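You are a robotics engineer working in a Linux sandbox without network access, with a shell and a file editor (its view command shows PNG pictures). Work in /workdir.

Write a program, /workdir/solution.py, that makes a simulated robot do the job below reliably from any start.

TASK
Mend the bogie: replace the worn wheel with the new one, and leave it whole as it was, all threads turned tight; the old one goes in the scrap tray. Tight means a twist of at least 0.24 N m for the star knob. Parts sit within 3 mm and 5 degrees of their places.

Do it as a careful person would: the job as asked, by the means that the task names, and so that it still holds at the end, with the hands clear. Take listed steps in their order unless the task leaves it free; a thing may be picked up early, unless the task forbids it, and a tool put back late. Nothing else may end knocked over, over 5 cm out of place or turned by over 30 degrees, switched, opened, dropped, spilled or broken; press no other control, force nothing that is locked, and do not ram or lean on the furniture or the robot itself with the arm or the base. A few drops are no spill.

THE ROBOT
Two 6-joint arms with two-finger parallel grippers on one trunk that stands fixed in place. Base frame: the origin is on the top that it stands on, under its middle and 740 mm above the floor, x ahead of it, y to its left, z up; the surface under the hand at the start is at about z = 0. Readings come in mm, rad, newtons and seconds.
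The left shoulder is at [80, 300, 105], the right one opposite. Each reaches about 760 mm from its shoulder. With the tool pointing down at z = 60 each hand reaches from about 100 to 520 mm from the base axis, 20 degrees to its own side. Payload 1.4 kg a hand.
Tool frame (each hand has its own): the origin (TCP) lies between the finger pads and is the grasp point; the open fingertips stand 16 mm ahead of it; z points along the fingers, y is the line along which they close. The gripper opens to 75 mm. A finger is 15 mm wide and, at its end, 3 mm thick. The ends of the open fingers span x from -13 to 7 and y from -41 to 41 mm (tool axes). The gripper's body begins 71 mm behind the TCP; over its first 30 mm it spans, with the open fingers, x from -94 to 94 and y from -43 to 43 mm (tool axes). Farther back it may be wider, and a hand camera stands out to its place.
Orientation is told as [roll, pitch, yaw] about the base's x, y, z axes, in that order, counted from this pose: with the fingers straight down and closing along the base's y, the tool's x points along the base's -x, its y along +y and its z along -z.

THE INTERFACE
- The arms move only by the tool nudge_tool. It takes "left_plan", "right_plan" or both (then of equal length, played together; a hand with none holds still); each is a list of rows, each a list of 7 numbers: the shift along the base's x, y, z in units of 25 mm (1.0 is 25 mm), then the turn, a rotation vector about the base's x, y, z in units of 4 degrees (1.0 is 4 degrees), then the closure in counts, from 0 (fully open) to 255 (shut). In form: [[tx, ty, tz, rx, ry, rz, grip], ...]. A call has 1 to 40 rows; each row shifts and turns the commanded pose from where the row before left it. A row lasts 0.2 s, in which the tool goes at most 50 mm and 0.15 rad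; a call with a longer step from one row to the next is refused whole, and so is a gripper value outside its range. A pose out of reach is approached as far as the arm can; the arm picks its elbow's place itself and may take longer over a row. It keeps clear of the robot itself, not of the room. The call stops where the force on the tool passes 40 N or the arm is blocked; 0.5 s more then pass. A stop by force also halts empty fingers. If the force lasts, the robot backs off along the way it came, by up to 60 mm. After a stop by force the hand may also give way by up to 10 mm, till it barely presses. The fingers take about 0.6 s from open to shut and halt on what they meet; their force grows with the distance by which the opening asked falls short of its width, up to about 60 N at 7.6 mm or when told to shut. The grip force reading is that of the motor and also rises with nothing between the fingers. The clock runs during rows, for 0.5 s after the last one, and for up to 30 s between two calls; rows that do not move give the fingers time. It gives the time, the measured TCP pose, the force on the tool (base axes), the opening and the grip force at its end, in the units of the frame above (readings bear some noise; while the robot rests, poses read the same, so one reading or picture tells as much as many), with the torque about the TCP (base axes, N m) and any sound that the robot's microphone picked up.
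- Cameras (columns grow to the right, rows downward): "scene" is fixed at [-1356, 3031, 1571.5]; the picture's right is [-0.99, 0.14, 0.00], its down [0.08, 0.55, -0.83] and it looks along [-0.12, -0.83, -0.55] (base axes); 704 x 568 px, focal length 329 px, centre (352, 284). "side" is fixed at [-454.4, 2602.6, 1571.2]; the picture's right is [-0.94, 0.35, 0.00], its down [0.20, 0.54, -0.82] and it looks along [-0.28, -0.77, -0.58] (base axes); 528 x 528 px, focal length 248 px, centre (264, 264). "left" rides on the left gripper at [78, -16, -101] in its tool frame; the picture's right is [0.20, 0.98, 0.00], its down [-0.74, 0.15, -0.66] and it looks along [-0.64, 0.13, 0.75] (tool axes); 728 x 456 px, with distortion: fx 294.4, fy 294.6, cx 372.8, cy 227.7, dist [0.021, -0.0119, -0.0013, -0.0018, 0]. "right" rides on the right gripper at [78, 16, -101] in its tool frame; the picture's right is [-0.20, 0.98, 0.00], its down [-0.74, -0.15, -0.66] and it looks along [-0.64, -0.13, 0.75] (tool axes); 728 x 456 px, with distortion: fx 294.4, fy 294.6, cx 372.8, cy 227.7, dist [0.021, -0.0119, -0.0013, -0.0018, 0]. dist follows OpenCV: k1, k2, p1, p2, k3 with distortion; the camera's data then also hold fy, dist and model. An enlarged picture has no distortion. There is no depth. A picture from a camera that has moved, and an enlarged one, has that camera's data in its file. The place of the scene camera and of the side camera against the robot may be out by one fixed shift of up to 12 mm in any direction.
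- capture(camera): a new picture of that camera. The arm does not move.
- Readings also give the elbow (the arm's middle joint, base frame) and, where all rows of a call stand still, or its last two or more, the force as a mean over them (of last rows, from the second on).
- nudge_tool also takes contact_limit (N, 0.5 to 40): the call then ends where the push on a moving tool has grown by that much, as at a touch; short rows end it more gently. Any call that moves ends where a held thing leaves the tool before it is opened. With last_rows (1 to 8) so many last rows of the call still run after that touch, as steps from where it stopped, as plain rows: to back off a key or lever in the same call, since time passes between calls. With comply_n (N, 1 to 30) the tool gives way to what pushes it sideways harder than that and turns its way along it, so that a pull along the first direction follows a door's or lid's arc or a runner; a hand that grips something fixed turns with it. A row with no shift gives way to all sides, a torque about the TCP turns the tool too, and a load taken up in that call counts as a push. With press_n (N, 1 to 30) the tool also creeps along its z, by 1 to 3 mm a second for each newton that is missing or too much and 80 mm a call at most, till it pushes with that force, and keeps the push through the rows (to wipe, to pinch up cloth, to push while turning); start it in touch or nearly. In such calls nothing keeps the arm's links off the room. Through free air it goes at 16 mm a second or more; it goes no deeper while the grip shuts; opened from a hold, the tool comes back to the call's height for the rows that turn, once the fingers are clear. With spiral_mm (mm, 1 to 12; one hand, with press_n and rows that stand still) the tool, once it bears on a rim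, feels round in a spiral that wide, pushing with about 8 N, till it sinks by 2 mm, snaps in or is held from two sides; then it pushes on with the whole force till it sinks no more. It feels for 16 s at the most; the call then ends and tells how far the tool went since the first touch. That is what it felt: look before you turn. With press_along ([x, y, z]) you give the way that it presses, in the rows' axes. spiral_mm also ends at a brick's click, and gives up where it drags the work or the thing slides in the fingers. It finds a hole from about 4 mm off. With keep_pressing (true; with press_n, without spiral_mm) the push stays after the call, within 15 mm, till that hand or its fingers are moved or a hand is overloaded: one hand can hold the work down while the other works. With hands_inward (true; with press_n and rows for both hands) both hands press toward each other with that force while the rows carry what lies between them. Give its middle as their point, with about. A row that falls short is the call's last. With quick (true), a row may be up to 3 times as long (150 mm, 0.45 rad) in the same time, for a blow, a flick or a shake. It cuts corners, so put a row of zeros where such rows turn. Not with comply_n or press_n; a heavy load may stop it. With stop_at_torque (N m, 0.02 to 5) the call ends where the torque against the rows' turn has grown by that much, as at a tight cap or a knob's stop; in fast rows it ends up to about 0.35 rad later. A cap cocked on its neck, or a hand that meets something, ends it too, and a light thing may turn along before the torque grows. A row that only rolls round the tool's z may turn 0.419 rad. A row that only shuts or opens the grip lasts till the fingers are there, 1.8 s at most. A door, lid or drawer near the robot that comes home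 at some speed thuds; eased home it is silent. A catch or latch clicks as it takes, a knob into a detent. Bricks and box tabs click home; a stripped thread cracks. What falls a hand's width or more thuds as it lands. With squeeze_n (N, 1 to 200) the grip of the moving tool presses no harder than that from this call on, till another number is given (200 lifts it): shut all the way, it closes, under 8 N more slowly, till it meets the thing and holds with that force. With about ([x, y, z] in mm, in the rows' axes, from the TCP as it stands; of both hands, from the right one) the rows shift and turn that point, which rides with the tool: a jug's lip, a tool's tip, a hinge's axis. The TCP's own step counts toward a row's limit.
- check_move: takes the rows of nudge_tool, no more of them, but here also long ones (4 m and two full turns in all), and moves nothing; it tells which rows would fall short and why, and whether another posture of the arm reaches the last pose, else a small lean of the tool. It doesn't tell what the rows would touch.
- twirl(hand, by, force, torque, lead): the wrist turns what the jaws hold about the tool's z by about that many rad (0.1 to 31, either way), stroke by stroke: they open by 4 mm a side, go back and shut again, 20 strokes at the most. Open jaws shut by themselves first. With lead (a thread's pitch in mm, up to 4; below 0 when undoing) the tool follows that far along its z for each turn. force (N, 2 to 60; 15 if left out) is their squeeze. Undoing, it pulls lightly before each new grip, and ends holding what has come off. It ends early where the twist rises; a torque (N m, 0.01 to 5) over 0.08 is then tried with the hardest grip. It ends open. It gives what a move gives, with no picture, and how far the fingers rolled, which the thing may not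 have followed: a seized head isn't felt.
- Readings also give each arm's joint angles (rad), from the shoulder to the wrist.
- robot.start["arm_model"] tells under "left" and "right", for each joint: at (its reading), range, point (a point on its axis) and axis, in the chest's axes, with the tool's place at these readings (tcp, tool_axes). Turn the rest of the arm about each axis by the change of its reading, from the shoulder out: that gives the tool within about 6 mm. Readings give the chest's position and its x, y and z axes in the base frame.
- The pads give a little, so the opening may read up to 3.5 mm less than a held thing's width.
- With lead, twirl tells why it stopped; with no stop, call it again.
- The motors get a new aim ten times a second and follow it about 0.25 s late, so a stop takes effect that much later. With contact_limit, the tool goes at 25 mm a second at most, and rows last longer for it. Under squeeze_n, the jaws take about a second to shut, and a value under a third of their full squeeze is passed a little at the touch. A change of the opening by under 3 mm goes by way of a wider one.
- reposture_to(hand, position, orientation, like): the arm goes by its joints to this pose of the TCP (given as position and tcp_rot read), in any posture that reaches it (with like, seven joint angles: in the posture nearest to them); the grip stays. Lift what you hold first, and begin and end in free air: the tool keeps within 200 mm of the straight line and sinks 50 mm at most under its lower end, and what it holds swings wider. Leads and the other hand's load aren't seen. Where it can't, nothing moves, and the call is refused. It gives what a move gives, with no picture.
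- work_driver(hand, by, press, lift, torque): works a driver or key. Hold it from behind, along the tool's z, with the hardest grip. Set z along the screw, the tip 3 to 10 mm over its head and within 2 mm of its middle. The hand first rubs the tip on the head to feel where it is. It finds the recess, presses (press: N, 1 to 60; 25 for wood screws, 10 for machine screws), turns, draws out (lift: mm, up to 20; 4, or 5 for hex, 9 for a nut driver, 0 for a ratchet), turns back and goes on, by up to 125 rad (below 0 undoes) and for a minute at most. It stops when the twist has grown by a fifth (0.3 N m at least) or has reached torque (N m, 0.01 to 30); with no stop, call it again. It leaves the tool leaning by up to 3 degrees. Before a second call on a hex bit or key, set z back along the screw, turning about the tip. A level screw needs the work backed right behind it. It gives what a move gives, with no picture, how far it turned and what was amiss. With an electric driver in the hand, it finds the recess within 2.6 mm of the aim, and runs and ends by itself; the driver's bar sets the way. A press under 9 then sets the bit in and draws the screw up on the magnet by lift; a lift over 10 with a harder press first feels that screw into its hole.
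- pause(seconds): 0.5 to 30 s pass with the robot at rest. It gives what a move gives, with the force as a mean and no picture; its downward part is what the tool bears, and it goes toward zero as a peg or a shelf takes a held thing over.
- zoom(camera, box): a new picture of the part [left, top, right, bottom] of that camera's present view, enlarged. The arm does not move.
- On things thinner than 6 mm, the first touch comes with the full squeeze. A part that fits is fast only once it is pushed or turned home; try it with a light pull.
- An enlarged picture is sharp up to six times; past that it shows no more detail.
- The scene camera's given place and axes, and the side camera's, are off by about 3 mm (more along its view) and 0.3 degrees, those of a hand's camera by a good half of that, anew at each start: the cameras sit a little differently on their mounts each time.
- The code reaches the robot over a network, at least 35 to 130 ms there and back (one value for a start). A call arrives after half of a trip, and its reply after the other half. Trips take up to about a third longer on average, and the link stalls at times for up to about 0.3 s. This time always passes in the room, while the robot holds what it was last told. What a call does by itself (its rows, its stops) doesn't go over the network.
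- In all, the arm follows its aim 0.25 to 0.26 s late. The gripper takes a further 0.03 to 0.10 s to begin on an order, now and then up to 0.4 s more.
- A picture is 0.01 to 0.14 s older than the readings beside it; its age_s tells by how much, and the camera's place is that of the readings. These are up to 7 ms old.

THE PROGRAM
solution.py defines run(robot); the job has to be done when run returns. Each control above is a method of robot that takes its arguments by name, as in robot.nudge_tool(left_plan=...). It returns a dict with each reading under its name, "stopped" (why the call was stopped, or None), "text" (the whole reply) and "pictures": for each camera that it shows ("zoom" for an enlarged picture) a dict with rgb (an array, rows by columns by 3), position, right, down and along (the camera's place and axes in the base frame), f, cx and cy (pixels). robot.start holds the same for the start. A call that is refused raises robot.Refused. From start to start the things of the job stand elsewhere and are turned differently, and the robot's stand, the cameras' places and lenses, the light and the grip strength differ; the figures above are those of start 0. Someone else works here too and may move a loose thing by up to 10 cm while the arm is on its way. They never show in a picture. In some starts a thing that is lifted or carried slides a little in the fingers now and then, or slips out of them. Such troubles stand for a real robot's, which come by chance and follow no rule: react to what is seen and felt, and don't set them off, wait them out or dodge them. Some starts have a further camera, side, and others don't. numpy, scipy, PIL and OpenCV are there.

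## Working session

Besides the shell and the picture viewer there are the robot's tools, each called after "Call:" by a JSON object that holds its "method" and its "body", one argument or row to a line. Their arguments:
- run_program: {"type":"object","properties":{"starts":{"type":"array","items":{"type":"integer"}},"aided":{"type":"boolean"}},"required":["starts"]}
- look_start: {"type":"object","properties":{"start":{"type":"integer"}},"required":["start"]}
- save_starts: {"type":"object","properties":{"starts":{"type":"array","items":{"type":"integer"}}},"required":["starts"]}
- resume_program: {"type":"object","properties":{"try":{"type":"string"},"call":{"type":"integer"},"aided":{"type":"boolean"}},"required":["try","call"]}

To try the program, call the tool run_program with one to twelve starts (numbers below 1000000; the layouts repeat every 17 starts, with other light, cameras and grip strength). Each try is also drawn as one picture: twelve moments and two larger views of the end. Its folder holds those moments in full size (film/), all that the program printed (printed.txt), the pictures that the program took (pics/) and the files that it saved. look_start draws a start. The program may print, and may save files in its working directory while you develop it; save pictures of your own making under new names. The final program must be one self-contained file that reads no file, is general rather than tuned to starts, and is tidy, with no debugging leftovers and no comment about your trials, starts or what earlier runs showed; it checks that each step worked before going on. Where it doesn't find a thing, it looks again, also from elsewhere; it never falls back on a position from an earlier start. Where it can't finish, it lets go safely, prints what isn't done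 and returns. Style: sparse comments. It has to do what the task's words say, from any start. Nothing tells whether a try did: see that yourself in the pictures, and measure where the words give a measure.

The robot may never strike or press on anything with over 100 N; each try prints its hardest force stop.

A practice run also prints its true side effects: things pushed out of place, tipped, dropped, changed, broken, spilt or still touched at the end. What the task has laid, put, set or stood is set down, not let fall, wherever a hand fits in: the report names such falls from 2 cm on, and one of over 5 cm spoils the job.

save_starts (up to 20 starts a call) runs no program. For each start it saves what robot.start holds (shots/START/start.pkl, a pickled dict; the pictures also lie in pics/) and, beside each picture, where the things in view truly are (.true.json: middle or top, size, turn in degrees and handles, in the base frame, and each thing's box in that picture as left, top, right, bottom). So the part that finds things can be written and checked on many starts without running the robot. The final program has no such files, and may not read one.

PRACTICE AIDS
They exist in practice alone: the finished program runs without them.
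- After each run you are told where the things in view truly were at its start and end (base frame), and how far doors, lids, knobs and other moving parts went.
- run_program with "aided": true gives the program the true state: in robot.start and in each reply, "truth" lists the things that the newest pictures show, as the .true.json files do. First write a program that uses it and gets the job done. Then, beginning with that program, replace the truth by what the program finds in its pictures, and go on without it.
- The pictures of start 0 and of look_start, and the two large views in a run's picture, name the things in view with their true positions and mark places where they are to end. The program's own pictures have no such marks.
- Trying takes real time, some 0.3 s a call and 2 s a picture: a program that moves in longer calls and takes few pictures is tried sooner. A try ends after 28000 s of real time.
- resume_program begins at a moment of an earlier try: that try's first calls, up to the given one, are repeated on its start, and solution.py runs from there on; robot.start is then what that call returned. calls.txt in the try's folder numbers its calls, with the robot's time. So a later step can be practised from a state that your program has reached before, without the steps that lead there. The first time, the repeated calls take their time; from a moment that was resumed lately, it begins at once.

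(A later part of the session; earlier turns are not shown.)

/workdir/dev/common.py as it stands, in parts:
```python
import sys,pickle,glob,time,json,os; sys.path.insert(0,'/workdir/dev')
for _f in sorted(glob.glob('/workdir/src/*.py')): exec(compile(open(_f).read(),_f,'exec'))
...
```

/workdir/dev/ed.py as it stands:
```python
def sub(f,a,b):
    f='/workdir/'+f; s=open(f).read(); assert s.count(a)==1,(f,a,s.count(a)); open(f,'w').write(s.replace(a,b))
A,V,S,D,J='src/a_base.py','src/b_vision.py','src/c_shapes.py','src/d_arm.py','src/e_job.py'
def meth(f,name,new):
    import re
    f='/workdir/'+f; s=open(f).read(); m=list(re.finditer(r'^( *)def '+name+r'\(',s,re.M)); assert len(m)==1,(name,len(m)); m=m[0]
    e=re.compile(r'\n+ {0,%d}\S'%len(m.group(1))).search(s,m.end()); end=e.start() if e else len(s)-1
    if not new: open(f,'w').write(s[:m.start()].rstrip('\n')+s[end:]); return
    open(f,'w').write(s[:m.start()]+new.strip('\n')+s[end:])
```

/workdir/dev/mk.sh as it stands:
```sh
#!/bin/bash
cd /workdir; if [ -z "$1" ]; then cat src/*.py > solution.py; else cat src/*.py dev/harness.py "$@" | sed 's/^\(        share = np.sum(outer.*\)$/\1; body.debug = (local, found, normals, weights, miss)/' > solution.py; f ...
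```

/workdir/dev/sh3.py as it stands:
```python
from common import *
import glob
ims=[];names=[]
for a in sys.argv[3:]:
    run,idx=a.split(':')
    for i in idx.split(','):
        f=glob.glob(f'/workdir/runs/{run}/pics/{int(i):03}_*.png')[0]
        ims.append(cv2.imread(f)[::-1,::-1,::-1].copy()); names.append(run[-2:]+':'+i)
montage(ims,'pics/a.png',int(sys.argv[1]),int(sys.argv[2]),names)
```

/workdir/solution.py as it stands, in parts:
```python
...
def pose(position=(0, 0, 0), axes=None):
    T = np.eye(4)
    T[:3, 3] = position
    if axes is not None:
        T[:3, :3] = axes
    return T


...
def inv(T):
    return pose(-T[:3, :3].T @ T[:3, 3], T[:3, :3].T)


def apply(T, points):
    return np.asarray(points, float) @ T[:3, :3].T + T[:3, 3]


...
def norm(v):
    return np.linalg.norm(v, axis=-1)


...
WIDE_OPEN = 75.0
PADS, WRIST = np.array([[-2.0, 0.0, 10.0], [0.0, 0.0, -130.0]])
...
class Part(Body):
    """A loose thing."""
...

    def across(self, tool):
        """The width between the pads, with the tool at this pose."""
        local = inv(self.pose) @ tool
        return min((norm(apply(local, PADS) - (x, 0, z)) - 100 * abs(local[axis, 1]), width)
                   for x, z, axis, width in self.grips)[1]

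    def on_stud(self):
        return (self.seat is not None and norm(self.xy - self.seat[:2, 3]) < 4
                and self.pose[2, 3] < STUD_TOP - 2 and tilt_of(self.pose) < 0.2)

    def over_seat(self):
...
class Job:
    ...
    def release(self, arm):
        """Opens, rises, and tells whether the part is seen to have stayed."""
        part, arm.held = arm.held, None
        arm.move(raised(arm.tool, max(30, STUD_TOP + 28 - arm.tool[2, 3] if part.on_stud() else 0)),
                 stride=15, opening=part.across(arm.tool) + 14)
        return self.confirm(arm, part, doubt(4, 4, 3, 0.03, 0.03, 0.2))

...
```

View /workdir/pics/a.png

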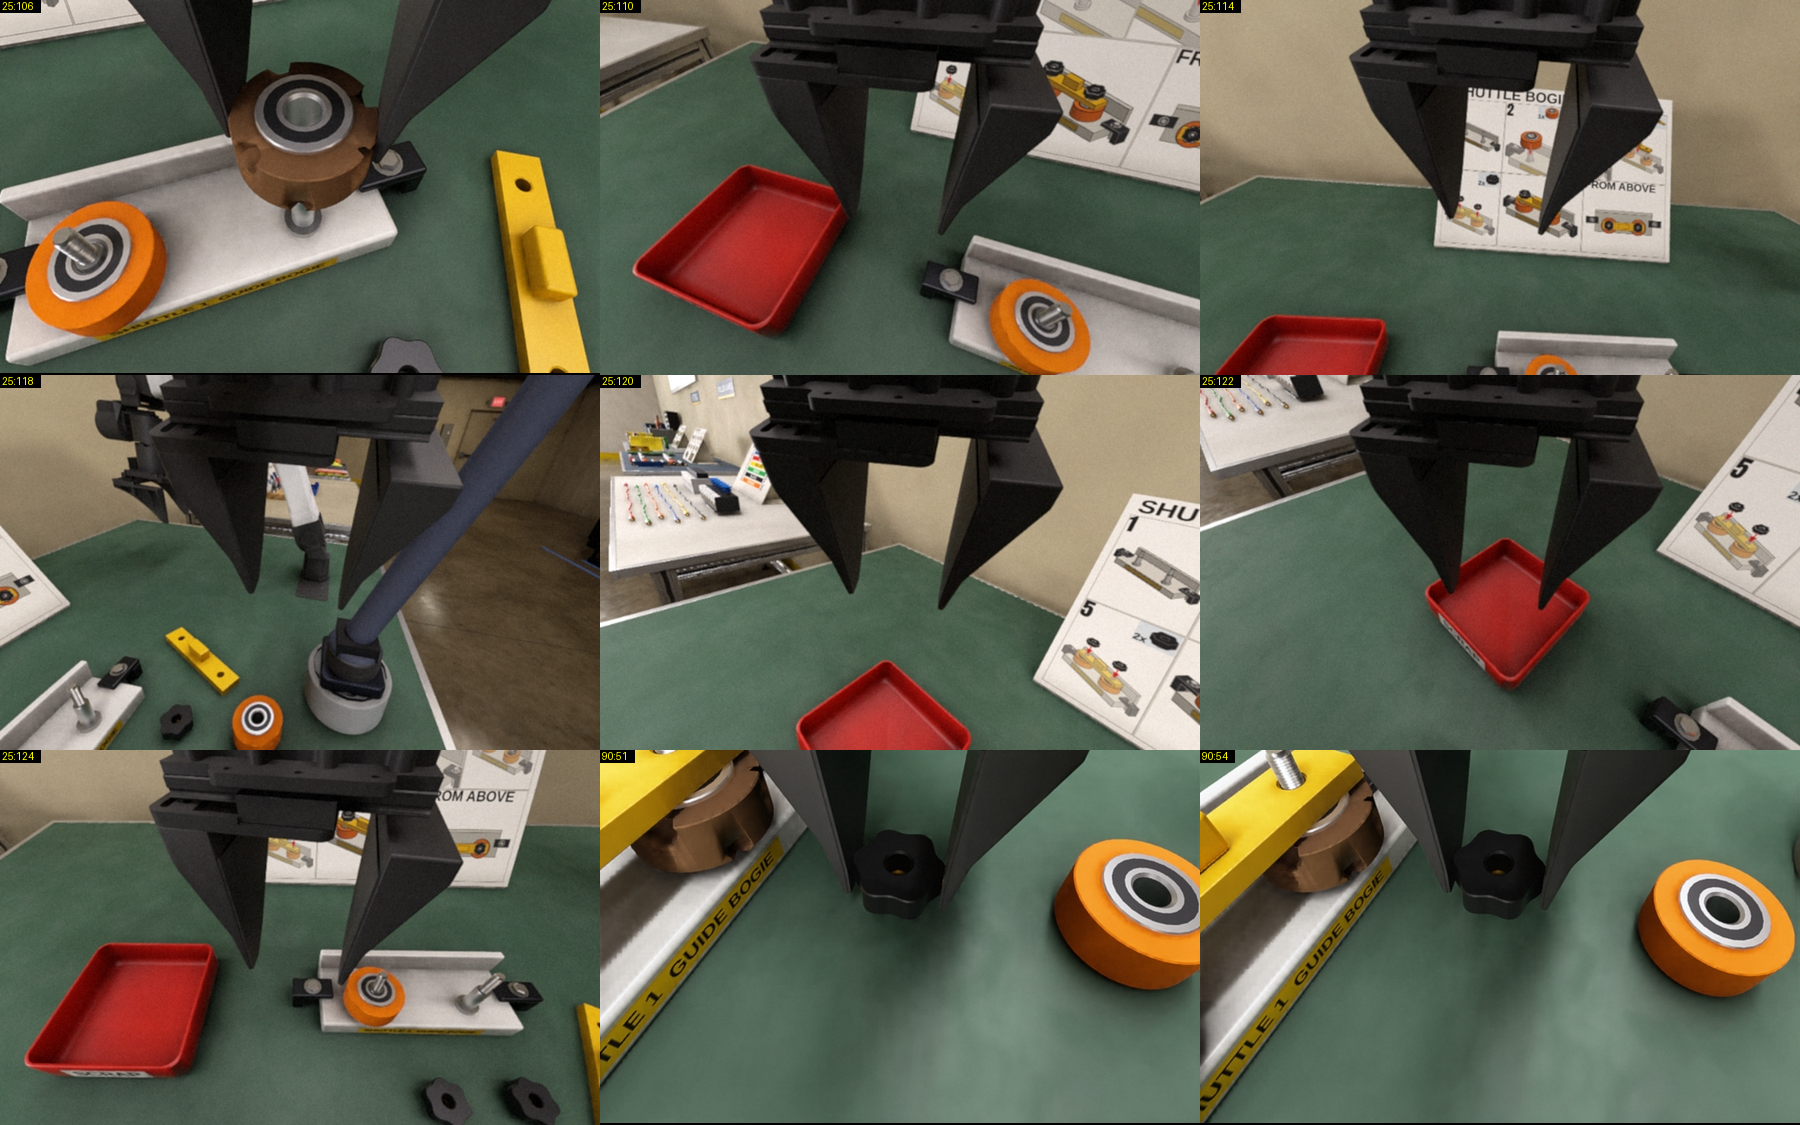

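```bash
cd /workdir && python3 dev/sh3.py 4 480 037_start1025:66,71,75 037_start1026:98,104,107 037_start1031:98,103,107 037_start1023:179,183,187 037_start1024:129,134,137,166
```

```text
(no output)
```

View /workdir/pics/a.png

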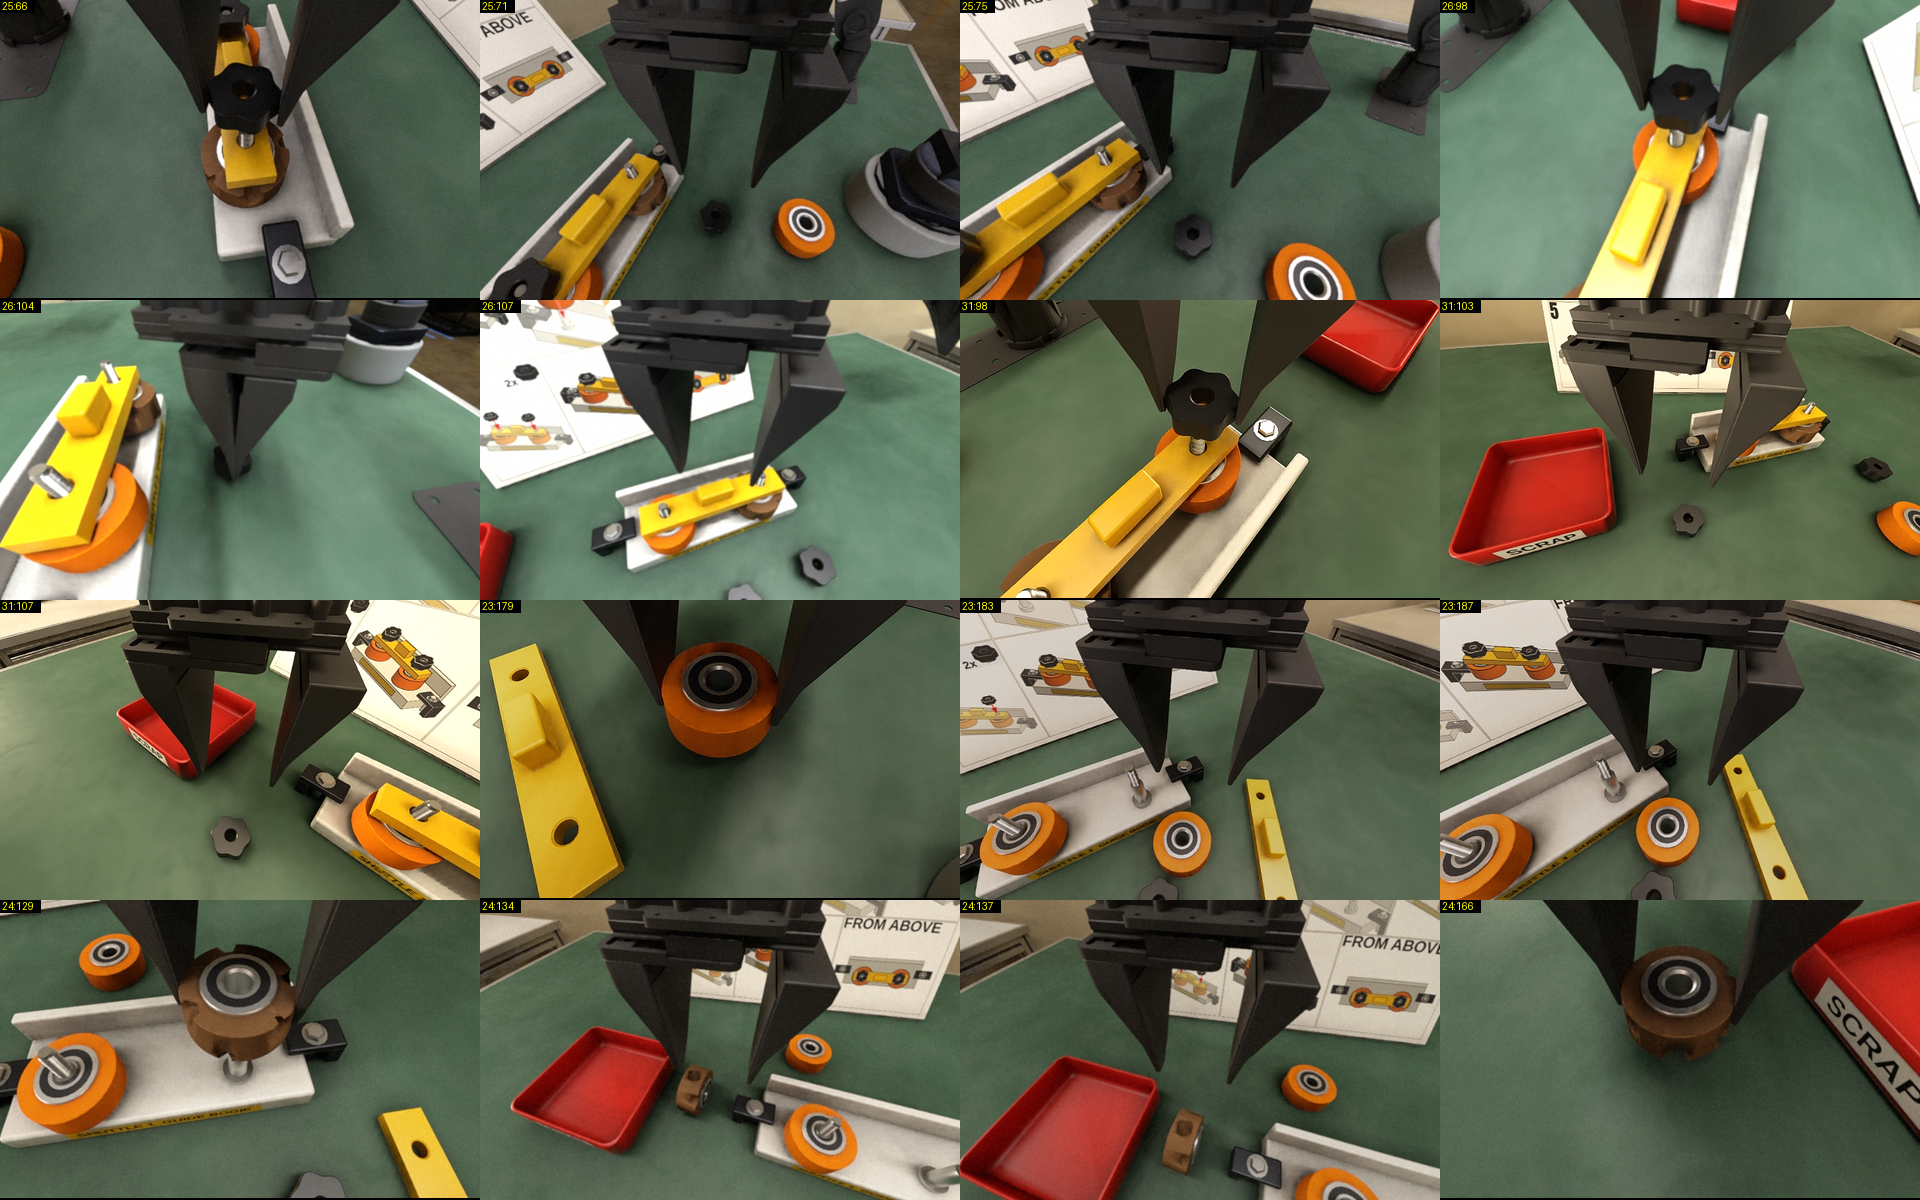

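```bash
cd /workdir && awk '$1>=84 && $1<=175' runs/039_start1024/trace.txt | grep -v " look " | cut -c1-200; echo; grep -v " look \|turn " runs/039_start96/trace.txt | awk '$1>=100 && $1<=260'| cut -c1-200
```

```text
86   confirm guard True (0.92, 0.98, 1) [310.7 149.3  93.1] yaw -90.6 tilt 0.4 [([310.0, 150.0, 106.0], -90.0, 1)]
88 PRINT   [88] stopped in row 7 (left hand): the held thing left the tool
88 PRINT Trying again: the guard isn't in the fingers.
90   find guard False (0.33, 0.66, 20) [290.2 121.   52.2] yaw -108.6 tilt 0.2 [([322.0, 150.0, 80.0], -90.0, 58)] 31
92   find guard False (0.38, 0.68, 20) [290.2 121.   52.2] yaw -108.6 tilt 0.2 [([322.0, 150.0, 80.0], -90.0, 58)] 35
94   find guard False (0.2, 0.61, 20) [290.2 121.   52.2] yaw -108.6 tilt 0.2 [([322.0, 150.0, 80.0], -90.0, 58)] 41
96   find guard False (0.41, 0.8, 30) [290.2 121.   52.2] yaw -108.6 tilt 0.2 [([322.0, 150.0, 80.0], -90.0, 58)] 46
98   find guard False (0.03, 0.24, 19) [290.2 121.   52.2] yaw -108.6 tilt 0.2 [([322.0, 150.0, 80.0], -90.0, 58)] 50
100   find guard False (0.0, 0.0, 10) [290.2 121.   52.2] yaw -108.6 tilt 0.2 [([322.0, 150.0, 80.0], -90.0, 58)] 51
102   find guard False (0.0, 0.0, 20) [290.2 121.   52.2] yaw -108.6 tilt 0.2 [([322.0, 150.0, 80.0], -90.0, 58)] 52
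104   find guard False (0.19, 0.51, 20) [290.2 121.   52.2] yaw -108.6 tilt 0.2 [([322.0, 150.0, 80.0], -90.0, 58)] 57
106   find guard False (0.08, 0.4, 29) [290.2 121.   52.2] yaw -108.6 tilt 0.2 [([322.0, 150.0, 80.0], -90.0, 58)] 62
108   find guard False (0.17, 0.54, 18) [290.2 121.   52.2] yaw -108.6 tilt 0.2 [([322.0, 150.0, 80.0], -90.0, 58)] 66
110   find guard True (0.58, 0.99, 20) [310.1 148.5  74.5] yaw -82.1 tilt 59.6 [([322.0, 150.0, 80.0], -90.0, 58)] 71
113   find guard True (0.65, 0.97, 21) [311.2 149.2  72.4] yaw -92.1 tilt 58.9 [([322.0, 150.0, 80.0], -90.0, 58)] 76
116   confirm guard True (0.75, 1.0, 1) [311.1 148.9  73. ] yaw -90.2 tilt 59.1 [([322.0, 150.0, 80.0], -90.0, 58)]
119 PRINT Trying again: the fingers haven't shut on the guard.
121   find guard True (0.63, 0.88, 21) [315.8 149.5  63.6] yaw -51.9 tilt 89.3 [([328.0, 151.0, 64.0], -90.0, 90)] 82
124   find guard True (0.64, 0.78, 21) [328.2 145.4  31.9] yaw -148.6 tilt 78.1 [([328.0, 151.0, 64.0], -90.0, 90)] 87
124 PRINT Trying again: the left hand can't get to where the guard is or has to go.
125   find guard True (0.62, 0.75, 31) [328.6 145.2  30.7] yaw -146.8 tilt 78.2 [([328.0, 151.0, 64.0], -90.0, 90)] 92
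128   find guard True (0.76, 0.95, 21) [319.3 149.9  59.4] yaw -79.4 tilt 78.5 [([328.0, 151.0, 64.0], -90.0, 90)] 97
131   confirm guard True (0.4, 0.47, 1) [318.7 149.3  61.5] yaw -81.3 tilt 78.6 [([328.0, 151.0, 64.0], -90.0, 90)]
136   confirm guard True (0.88, 0.99, 1) [318.  148.7 107.8] yaw -94.8 tilt 88.8 [([330.0, 150.0, 108.0], -90.0, 89)]
139   confirm guard True (0.59, 0.78, 1) [195.8   4.   17.4] yaw 177.4 tilt 40.1 [([198.0, -2.0, 26.0], 179.0, 41)]
142   confirm guard True (0.25, 0.3, 1) [199.   -4.    5.9] yaw 179.0 tilt 36.8 [([201.0, -2.0, 13.0], 178.0, 0)]
145   find guard False (0.4, 0.6, 11) [199.   -4.    5.9] yaw 179.0 tilt 36.8 [([201.0, -2.0, 13.0], 178.0, 0)] 108
148   find guard True (0.7, 0.92, 11) [197.8  -1.8   2.1] yaw 177.5 tilt 4.8 [([201.0, -2.0, 13.0], 178.0, 0)] 111
151   confirm guard True (0.84, 0.99, 1) [198.1  -1.7   1.4] yaw 177.8 tilt 0.3 [([201.0, -2.0, 13.0], 178.0, 0)]
156   confirm guard True (0.89, 0.99, 1) [198.2  -2.5  13.1] yaw 178.0 tilt 0.9 [([201.0, -2.0, 24.0], 178.0, 0)]
159   confirm guard True (0.91, 0.99, 1) [140.6  61.6  11.1] yaw -122.0 tilt 0.3 [([143.0, 60.0, 23.0], -122.0, 0)]
162   confirm guard True (0.9, 0.99, 1) [139.4  59.9   1.7] yaw -122.3 tilt 0.5 [([142.0, 60.0, 13.0], -121.0, 0)]
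162 STEP put the worn wheel in the scrap tray
165   confirm worn wheel True (0.67, 0.88, 1) [309.2 101.   24.5] yaw -89.0 tilt 0.2 [([309.0, 102.0, 38.0], -90.0, 0)]
170   confirm worn wheel True (0.62, 0.78, 1) [311.3  99.3  93.2] yaw -89.5 tilt 1.0 [([311.0, 100.0, 107.0], -90.0, 0)]
173   confirm scrap tray True (0.76, 0.87, 1) [313.5 430.6   0.7] yaw 89.3 tilt 0.7 [([309.0, 430.0, 18.0], -90.0, 0)]
175   confirm worn wheel True (0.61, 0.72, 1) [313.8 430.2  17.7] yaw -42.1 tilt 0.2 [([309.0, 430.0, 32.0], -43.0, 1)]

101   confirm scrap tray True (0.63, 0.79, 1) [331.1 523.1   4.4] yaw 85.0 tilt 1.2 [([309.0, 530.0, 18.0], -90.0, 0)]
104   confirm scrap tray True (0.72, 0.86, 1) [333.  524.    4.9] yaw 85.0 tilt 1.0 [([309.0, 530.0, 18.0], -90.0, 0)]
106   confirm worn wheel True (0.64, 0.74, 1) [331.3 526.   23.2] yaw -31.0 tilt 0.3 [([308.0, 530.0, 34.0], -25.0, 1)]
109   confirm worn wheel True (0.77, 0.87, 1) [330.5 525.2   6.5] yaw -31.1 tilt 0.9 [([307.0, 529.0, 17.0], -25.0, 0)]
109 STEP fit the new wheel
112   confirm new wheel False (0.0, 0.0, 1) [150.5 165.6   0.1] yaw 60.9 tilt 0.2 []
113   find new wheel False (0.0, 0.0, 0) [150.5 165.6   0.1] yaw 60.9 tilt 0.2 [] 35
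115   find new wheel False (0.0, 0.0, 0) [150.5 165.6   0.1] yaw 60.9 tilt 0.2 [] 36
117   find new wheel False (0.0, 0.0, 0) [150.5 165.6   0.1] yaw 60.9 tilt 0.2 [] 37
119   find new wheel False (0.0, 0.0, 0) [150.5 165.6   0.1] yaw 60.9 tilt 0.2 [] 37
121   find new wheel False (0.0, 0.0, 0) [150.5 165.6   0.1] yaw 60.9 tilt 0.2 [] 38
123   find new wheel False (0.0, 0.0, 0) [150.5 165.6   0.1] yaw 60.9 tilt 0.2 [] 38
125   find new wheel False (0.0, 0.0, 0) [150.5 165.6   0.1] yaw 60.9 tilt 0.2 [] 39
127   find new wheel False (0.0, 0.0, 0) [150.5 165.6   0.1] yaw 60.9 tilt 0.2 [] 40
129   find new wheel True (0.0, 0.0, 0) [150.  234.9   0.5] yaw 43.9 tilt 0.1 [([150.0, 226.0, 13.0], 122.0, 0)] 41
168   confirm new wheel True (0.81, 0.94, 1) [148.7 234.2   2.2] yaw 43.9 tilt 0.8 [([150.0, 226.0, 13.0], 122.0, 0)]
206   confirm new wheel True (0.86, 0.97, 1) [151.3 234.3  15.3] yaw 44.9 tilt 1.1 [([151.0, 227.0, 28.0], 121.0, 0)]
209   confirm new wheel True (0.84, 0.96, 1) [130.6 130.5  11.6] yaw -45.4 tilt 1.2 [([140.0, 121.0, 21.0], 31.0, 2)]
212   confirm new wheel True (0.86, 0.99, 1) [130.7 129.9   2.7] yaw -45.1 tilt 1.1 [([140.0, 122.0, 13.0], 31.0, 0)]
215   confirm new wheel True (0.89, 0.98, 1) [131.  129.6   2.3] yaw -44.6 tilt 1.0 [([140.0, 122.0, 13.0], 31.0, 0)]
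220   confirm new wheel True (0.83, 0.93, 1) [130.9 130.6  13.7] yaw -46.2 tilt 1.2 [([140.0, 123.0, 24.0], 31.0, 1)]
223   confirm new wheel True (0.86, 0.95, 1) [306.2 198.4  94.7] yaw 10.2 tilt 0.4 [([308.0, 203.0, 108.0], 88.0, 1)]
225   confirm new wheel True (0.83, 0.95, 1) [308.1 197.   80.9] yaw 10.1 tilt 0.3 [([310.0, 202.0, 94.0], 88.0, 1)]
226   confirm new wheel True (0.85, 0.96, 1) [308.3 196.9  80.4] yaw 9.9 tilt 0.5 [([310.0, 202.0, 93.0], 88.0, 1)]
231   confirm new wheel True (0.84, 0.96, 1) [307.2 197.2  80.5] yaw 9.7 tilt 0.1 [([309.0, 202.0, 94.0], 88.0, 1)]
231   line_up 6 [ 0.3 -0.1  4.  -0.1 -0.1 -0.4]
232   eased 9 [-0.9  0.8 -9.3  1.3  2.7 -0.4] [-1.5  0.  -1.6]
234   confirm new wheel True (0.79, 0.95, 1) [308.3 196.4  54.5] yaw 9.4 tilt 0.3 [([310.0, 202.0, 68.0], 88.0, 0)]
237   confirm new wheel True (0.8, 0.96, 1) [307.  197.   54.7] yaw 8.6 tilt 0.5 [([309.0, 202.0, 68.0], 88.0, 0)]
237   line_up 3 [ 0.1 -0.2  2.7  0.2  0.5 -1.4]
238   eased 6 [-1.1  0.2 -8.   1.1  2.4 -1.5] [-1.5  1.1 -0.2]
241   confirm new wheel True (0.77, 0.95, 1) [306.8 197.5  24.7] yaw 9.5 tilt 0.1 [([309.0, 202.0, 38.0], 89.0, 0)]
241 STEP fit the guard
244   confirm guard True (0.93, 0.99, 1) [257.8  71.    2.1] yaw 175.7 tilt 0.9 [([273.0, 74.0, 13.0], -180.0, 0)]
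250   confirm guard True (0.93, 1.0, 1) [257.6  73.1  12.1] yaw 175.8 tilt 2.8 [([270.0, 76.0, 24.0], -180.0, 2)]
251 PRINT SLID guard 251 0 4 0.17 31.2
254   confirm guard True (0.84, 0.89, 1) [307.1 243.7  89.8] yaw -94.1 tilt 6.5 [([307.0, 249.0, 103.0], -90.0, 8)]
256   confirm guard True (0.93, 1.0, 1) [310.7 244.8  79.9] yaw -95.0 tilt 0.7 [([309.0, 250.0, 93.0], -91.0, 2)]
```

```bash
cd /workdir && cat > /tmp/e5.py <<'EOF'
import sys; sys.path.insert(0,'/workdir/dev')
from ed import *
meth(J,'across','''
    def across(self, tool):
        """The width between the pads, with the tool at this pose."""
        local = inv(self.pose) @ tool
        closing = np.abs(local[:3, 1])
        if self.round:
            closing[0] = norm(closing[:2])
        return min((norm(apply(local, PADS) - (x, 0, z)) - 100 * closing[axis], width)
                   for x, z, axis, width in self.grips)[1]
''')
sub(J,"stride=15, opening=part.across(arm.tool) + 14)","stride=15, opening=min(arm.width + 15, WIDE_OPEN))")
EOF
python3 /tmp/e5.py && dev/mk.sh dev/full.py && cp solution.py /tmp/sol_040.py
```

```text
(no output)
```

Call:
{"method": "run_program", "body": {
  "starts": [5,8,71,79,85,91,1020,1023,1024,1025,1026,90],
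  "aided": true
}}

```text
start 5: the program ran to its end; ended at 697 s after 289 calls; force stops 0; side effects: none; picture: runs/040_start5/film.png
truly, at the start (base frame, mm): scrap tray middle [259.0, 430.0, 18.0], turned -90.0 degrees; leaflet middle [577.0, 137.0, 133.0], turned -91.0 degrees
truly, at the end (base frame, mm): wheel middle [259.0, 198.0, 38.0], turned -90.0 degrees; wheel middle [259.0, 102.0, 38.0], turned -2.0 degrees; wheel guard middle [259.0, 150.0, 65.0], turned -90.0 degrees; star knob middle [259.0, 198.0, 70.0], turned -170.0 degrees; star knob middle [259.0, 102.0, 70.0], turned -63.0 degrees; worn wheel middle [257.0, 431.0, 17.0], turned -27.0 degrees; scrap tray top [259.0, 430.0, 4.0], turned -90.0 degrees; scrap tray middle [259.0, 430.0, 18.0], turned -90.0 degrees; leaflet middle [577.0, 137.0, 133.0], turned -91.0 degrees
  [82] stopped in row 1 (left hand): the held thing left the tool
done
real 974 cpu 63

start 8: the program ran to its end; ended at 732 s after 310 calls; force stops 0; side effects: none; picture: runs/040_start8/film.png
truly, at the start (base frame, mm): wheel middle [394.0, 169.0, 38.0], turned -135.0 degrees; wheel guard middle [360.0, 135.0, 65.0], turned -135.0 degrees; star knob middle [394.0, 169.0, 70.0], turned -135.0 degrees; scrap tray top [558.0, 333.0, 4.0], turned -135.0 degrees; scrap tray middle [558.0, 333.0, 18.0], turned -135.0 degrees; leaflet middle [638.0, 0.0, 133.0], turned -147.0 degrees
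truly, at the end (base frame, mm): wheel middle [394.0, 169.0, 38.0], turned -135.0 degrees; wheel middle [326.0, 101.0, 38.0], turned 4.0 degrees; wheel guard middle [360.0, 135.0, 65.0], turned -136.0 degrees; star knob middle [394.0, 169.0, 70.0], turned -153.0 degrees; star knob middle [326.0, 101.0, 70.0], turned -130.0 degrees; scrap tray middle [558.0, 333.0, 18.0], turned -135.0 degrees
  [99] stopped in row 10 (left hand): the held thing left the tool
Trying again: the worn wheel isn't in the fingers.
done
real 1018 cpu 86

start 71: the program ran to its end; ended at 718 s after 309 calls; force stops 0; side effects: none; picture: runs/040_start71/film.png
truly, at the start (base frame, mm): wheel middle [309.0, 198.0, 38.0], turned -90.0 degrees; wheel middle [145.0, -151.0, 13.0], turned -65.0 degrees; wheel guard middle [309.0, 150.0, 65.0], turned -90.0 degrees; star knob middle [309.0, 198.0, 70.0], turned -90.0 degrees; star knob middle [309.0, 102.0, 70.0], turned -90.0 degrees; worn wheel middle [309.0, 102.0, 38.0], turned -90.0 degrees; scrap tray top [309.0, 430.0, 4.0], turned -90.0 degrees; scrap tray middle [309.0, 430.0, 18.0], turned -90.0 degrees; leaflet middle [579.0, 105.0, 133.0], turned -83.0 degrees
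truly, at the end (base frame, mm): wheel middle [309.0, 198.0, 38.0], turned -90.0 degrees; wheel middle [309.0, 102.0, 38.0], turned 19.0 degrees; wheel guard middle [309.0, 150.0, 65.0], turned -90.0 degrees; star knob middle [309.0, 198.0, 70.0], turned -160.0 degrees; star knob middle [309.0, 102.0, 70.0], turned -31.0 degrees; worn wheel middle [309.0, 432.0, 17.0], turned -42.0 degrees; scrap tray top [309.0, 430.0, 4.0], turned -90.0 degrees; scrap tray middle [309.0, 430.0, 18.0], turned -90.0 degrees
done
real 983 cpu 69

start 79: the program ran to its end; ended at 683 s after 294 calls; force stops 0; side effects: none; picture: runs/040_start79/film.png
truly, at the start (base frame, mm): wheel middle [309.0, 298.0, 38.0], turned -90.0 degrees; wheel guard middle [309.0, 250.0, 65.0], turned -90.0 degrees; star knob middle [309.0, 298.0, 70.0], turned -90.0 degrees; leaflet middle [570.0, 316.0, 133.0], turned -103.0 degrees; scrap tray middle [309.0, 530.0, 18.0], turned -90.0 degrees
truly, at the end (base frame, mm): wheel middle [309.0, 298.0, 38.0], turned -90.0 degrees; wheel guard middle [309.0, 250.0, 65.0], turned -90.0 degrees; star knob middle [309.0, 298.0, 70.0], turned -30.0 degrees; worn wheel middle [308.0, 529.0, 17.0], turned -25.0 degrees; scrap tray middle [309.0, 530.0, 18.0], turned -90.0 degrees; leaflet middle [570.0, 316.0, 133.0], turned -103.0 degrees
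done
real 950 cpu 63

start 85: the program ran to its end; ended at 887 s after 425 calls; force stops 0; side effects: none; picture: runs/040_start85/film.png
truly, at the start (base frame, mm): leaflet middle [536.0, 202.0, 133.0], turned -93.0 degrees; scrap tray middle [259.0, 480.0, 18.0], turned -90.0 degrees
truly, at the end (base frame, mm): wheel middle [259.0, 248.0, 38.0], turned -90.0 degrees; wheel middle [259.0, 152.0, 38.0], turned 63.0 degrees; wheel guard middle [259.0, 200.0, 65.0], turned -91.0 degrees; star knob middle [259.0, 248.0, 70.0], turned -23.0 degrees; star knob middle [259.0, 152.0, 70.0], turned -152.0 degrees; scrap tray middle [259.0, 480.0, 18.0], turned -90.0 degrees; leaflet middle [536.0, 202.0, 133.0], turned -93.0 degrees
  [179] stopped in row 15 (left hand): the held thing left the tool
Trying again: the guard isn't in the fingers.
Trying again: the fingers don't get round the guard.
done
real 1282 cpu 121

start 91: the program ran to its end; ended at 713 s after 308 calls; force stops 0; side effects: none; picture: runs/040_start91/film.png
truly, at the start (base frame, mm): scrap tray top [309.0, 430.0, 4.0], turned -90.0 degrees; leaflet middle [575.0, 214.0, 133.0], turned -80.0 degrees; scrap tray middle [309.0, 430.0, 18.0], turned -90.0 degrees
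truly, at the end (base frame, mm): wheel middle [309.0, 198.0, 38.0], turned -90.0 degrees; wheel middle [309.0, 102.0, 38.0], turned 82.0 degrees; wheel guard middle [309.0, 151.0, 65.0], turned -90.0 degrees; star knob middle [309.0, 198.0, 70.0], turned -90.0 degrees; star knob middle [309.0, 102.0, 70.0], turned 143.0 degrees; worn wheel middle [310.0, 431.0, 17.0], turned -63.0 degrees; scrap tray top [309.0, 430.0, 4.0], turned -90.0 degrees; scrap tray middle [309.0, 430.0, 18.0], turned -90.0 degrees; leaflet middle [575.0, 214.0, 133.0], turned -80.0 degrees
done
real 970 cpu 71

start 1020: the program ran to its end; ended at 679 s after 272 calls; force stops 0; side effects: none; picture: runs/040_start1020/film.png
truly, at the start (base frame, mm): leaflet middle [536.0, 202.0, 133.0], turned -93.0 degrees; scrap tray middle [259.0, 480.0, 18.0], turned -90.0 degrees
truly, at the end (base frame, mm): wheel middle [259.0, 248.0, 38.0], turned -90.0 degrees; wheel middle [259.0, 152.0, 38.0], turned 68.0 degrees; wheel guard middle [259.0, 200.0, 65.0], turned -91.0 degrees; star knob middle [259.0, 248.0, 70.0], turned -37.0 degrees; worn wheel middle [256.0, 478.0, 17.0], turned -32.0 degrees; scrap tray middle [259.0, 480.0, 18.0], turned -90.0 degrees; leaflet middle [536.0, 202.0, 133.0], turned -93.0 degrees
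done
real 997 cpu 67

start 1023: the program ran to its end; ended at 739 s after 323 calls; force stops 0; side effects: none; picture: runs/040_start1023/film.png
truly, at the start (base frame, mm): scrap tray middle [309.0, 430.0, 18.0], turned -90.0 degrees; leaflet middle [579.0, 105.0, 133.0], turned -83.0 degrees
truly, at the end (base frame, mm): wheel middle [309.0, 198.0, 38.0], turned -90.0 degrees; wheel middle [309.0, 102.0, 38.0], turned -12.0 degrees; wheel guard middle [309.0, 150.0, 65.0], turned -90.0 degrees; star knob middle [309.0, 198.0, 70.0], turned -153.0 degrees; star knob middle [309.0, 102.0, 70.0], turned -16.0 degrees; worn wheel middle [309.0, 433.0, 17.0], turned -43.0 degrees; scrap tray top [309.0, 430.0, 4.0], turned -90.0 degrees; scrap tray middle [309.0, 430.0, 18.0], turned -90.0 degrees
done
real 1010 cpu 70

start 1024: the program ran to its end; ended at 663 s after 274 calls; force stops 0; side effects: none; picture: runs/040_start1024/film.png
truly, at the start (base frame, mm): wheel middle [309.0, 198.0, 38.0], turned -90.0 degrees; wheel middle [430.0, 199.0, 13.0], turned 34.0 degrees; wheel guard middle [309.0, 150.0, 65.0], turned -90.0 degrees; star knob middle [309.0, 198.0, 70.0], turned -90.0 degrees; star knob middle [309.0, 102.0, 70.0], turned -90.0 degrees; worn wheel middle [309.0, 102.0, 38.0], turned -90.0 degrees; scrap tray top [309.0, 430.0, 4.0], turned -90.0 degrees; scrap tray middle [309.0, 430.0, 18.0], turned -90.0 degrees; leaflet middle [638.0, 241.0, 133.0], turned -83.0 degrees
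truly, at the end (base frame, mm): wheel middle [309.0, 198.0, 38.0], turned -90.0 degrees; wheel middle [309.0, 102.0, 38.0], turned 17.0 degrees; wheel guard middle [308.0, 150.0, 65.0], turned -90.0 degrees; star knob middle [309.0, 198.0, 70.0], turned -129.0 degrees; star knob middle [309.0, 102.0, 70.0], turned -9.0 degrees; worn wheel middle [310.0, 431.0, 17.0], turned -48.0 degrees; scrap tray top [309.0, 430.0, 4.0], turned -90.0 degrees; scrap tray middle [309.0, 430.0, 18.0], turned -90.0 degrees
done
real 943 cpu 64

start 1025: the program ran to its end; ended at 697 s after 321 calls; force stops 0; side effects: none; picture: runs/040_start1025/film.png
truly, at the start (base frame, mm): scrap tray middle [259.0, 430.0, 18.0], turned -90.0 degrees; leaflet middle [577.0, 137.0, 133.0], turned -91.0 degrees
truly, at the end (base frame, mm): wheel middle [259.0, 198.0, 38.0], turned -90.0 degrees; wheel middle [259.0, 102.0, 38.0], turned -10.0 degrees; wheel guard middle [258.0, 150.0, 65.0], turned -90.0 degrees; star knob middle [259.0, 198.0, 70.0], turned 156.0 degrees; star knob middle [259.0, 102.0, 70.0], turned -59.0 degrees; worn wheel middle [258.0, 434.0, 17.0], turned -50.0 degrees; scrap tray top [259.0, 430.0, 4.0], turned -90.0 degrees; scrap tray middle [259.0, 430.0, 18.0], turned -90.0 degrees; leaflet middle [577.0, 137.0, 133.0], turned -91.0 degrees
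done
real 967 cpu 60

start 1026: the program ran to its end; ended at 740 s after 313 calls; force stops 0; side effects: none; picture: runs/040_start1026/film.png
truly, at the start (base frame, mm): scrap tray top [309.0, 430.0, 4.0], turned -90.0 degrees; leaflet middle [575.0, 214.0, 133.0], turned -80.0 degrees; scrap tray middle [309.0, 430.0, 18.0], turned -90.0 degrees
truly, at the end (base frame, mm): wheel middle [309.0, 198.0, 38.0], turned -90.0 degrees; wheel middle [309.0, 102.0, 38.0], turned 79.0 degrees; wheel guard middle [309.0, 150.0, 65.0], turned -90.0 degrees; star knob middle [309.0, 198.0, 70.0], turned -123.0 degrees; star knob middle [309.0, 102.0, 70.0], turned 145.0 degrees; worn wheel middle [307.0, 431.0, 17.0], turned -44.0 degrees; scrap tray top [309.0, 430.0, 4.0], turned -90.0 degrees; scrap tray middle [309.0, 430.0, 18.0], turned -90.0 degrees; leaflet middle [575.0, 214.0, 133.0], turned -80.0 degrees
done
real 1008 cpu 71

start 90: the program ran to its end; ended at 729 s after 310 calls; force stops 0; side effects: none; picture: runs/040_start90/film.png
truly, at the start (base frame, mm): scrap tray middle [259.0, 430.0, 18.0], turned -90.0 degrees; leaflet middle [577.0, 137.0, 133.0], turned -91.0 degrees
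truly, at the end (base frame, mm): wheel middle [259.0, 198.0, 38.0], turned -90.0 degrees; wheel middle [259.0, 102.0, 38.0], turned -12.0 degrees; wheel guard middle [259.0, 150.0, 65.0], turned -90.0 degrees; star knob middle [259.0, 198.0, 70.0], turned 157.0 degrees; star knob middle [259.0, 102.0, 70.0], turned -61.0 degrees; worn wheel middle [257.0, 432.0, 17.0], turned -26.0 degrees; scrap tray top [259.0, 430.0, 4.0], turned -90.0 degrees; scrap tray middle [259.0, 430.0, 18.0], turned -90.0 degrees; leaflet middle [577.0, 137.0, 133.0], turned -91.0 degrees
done
real 1011 cpu 64
```

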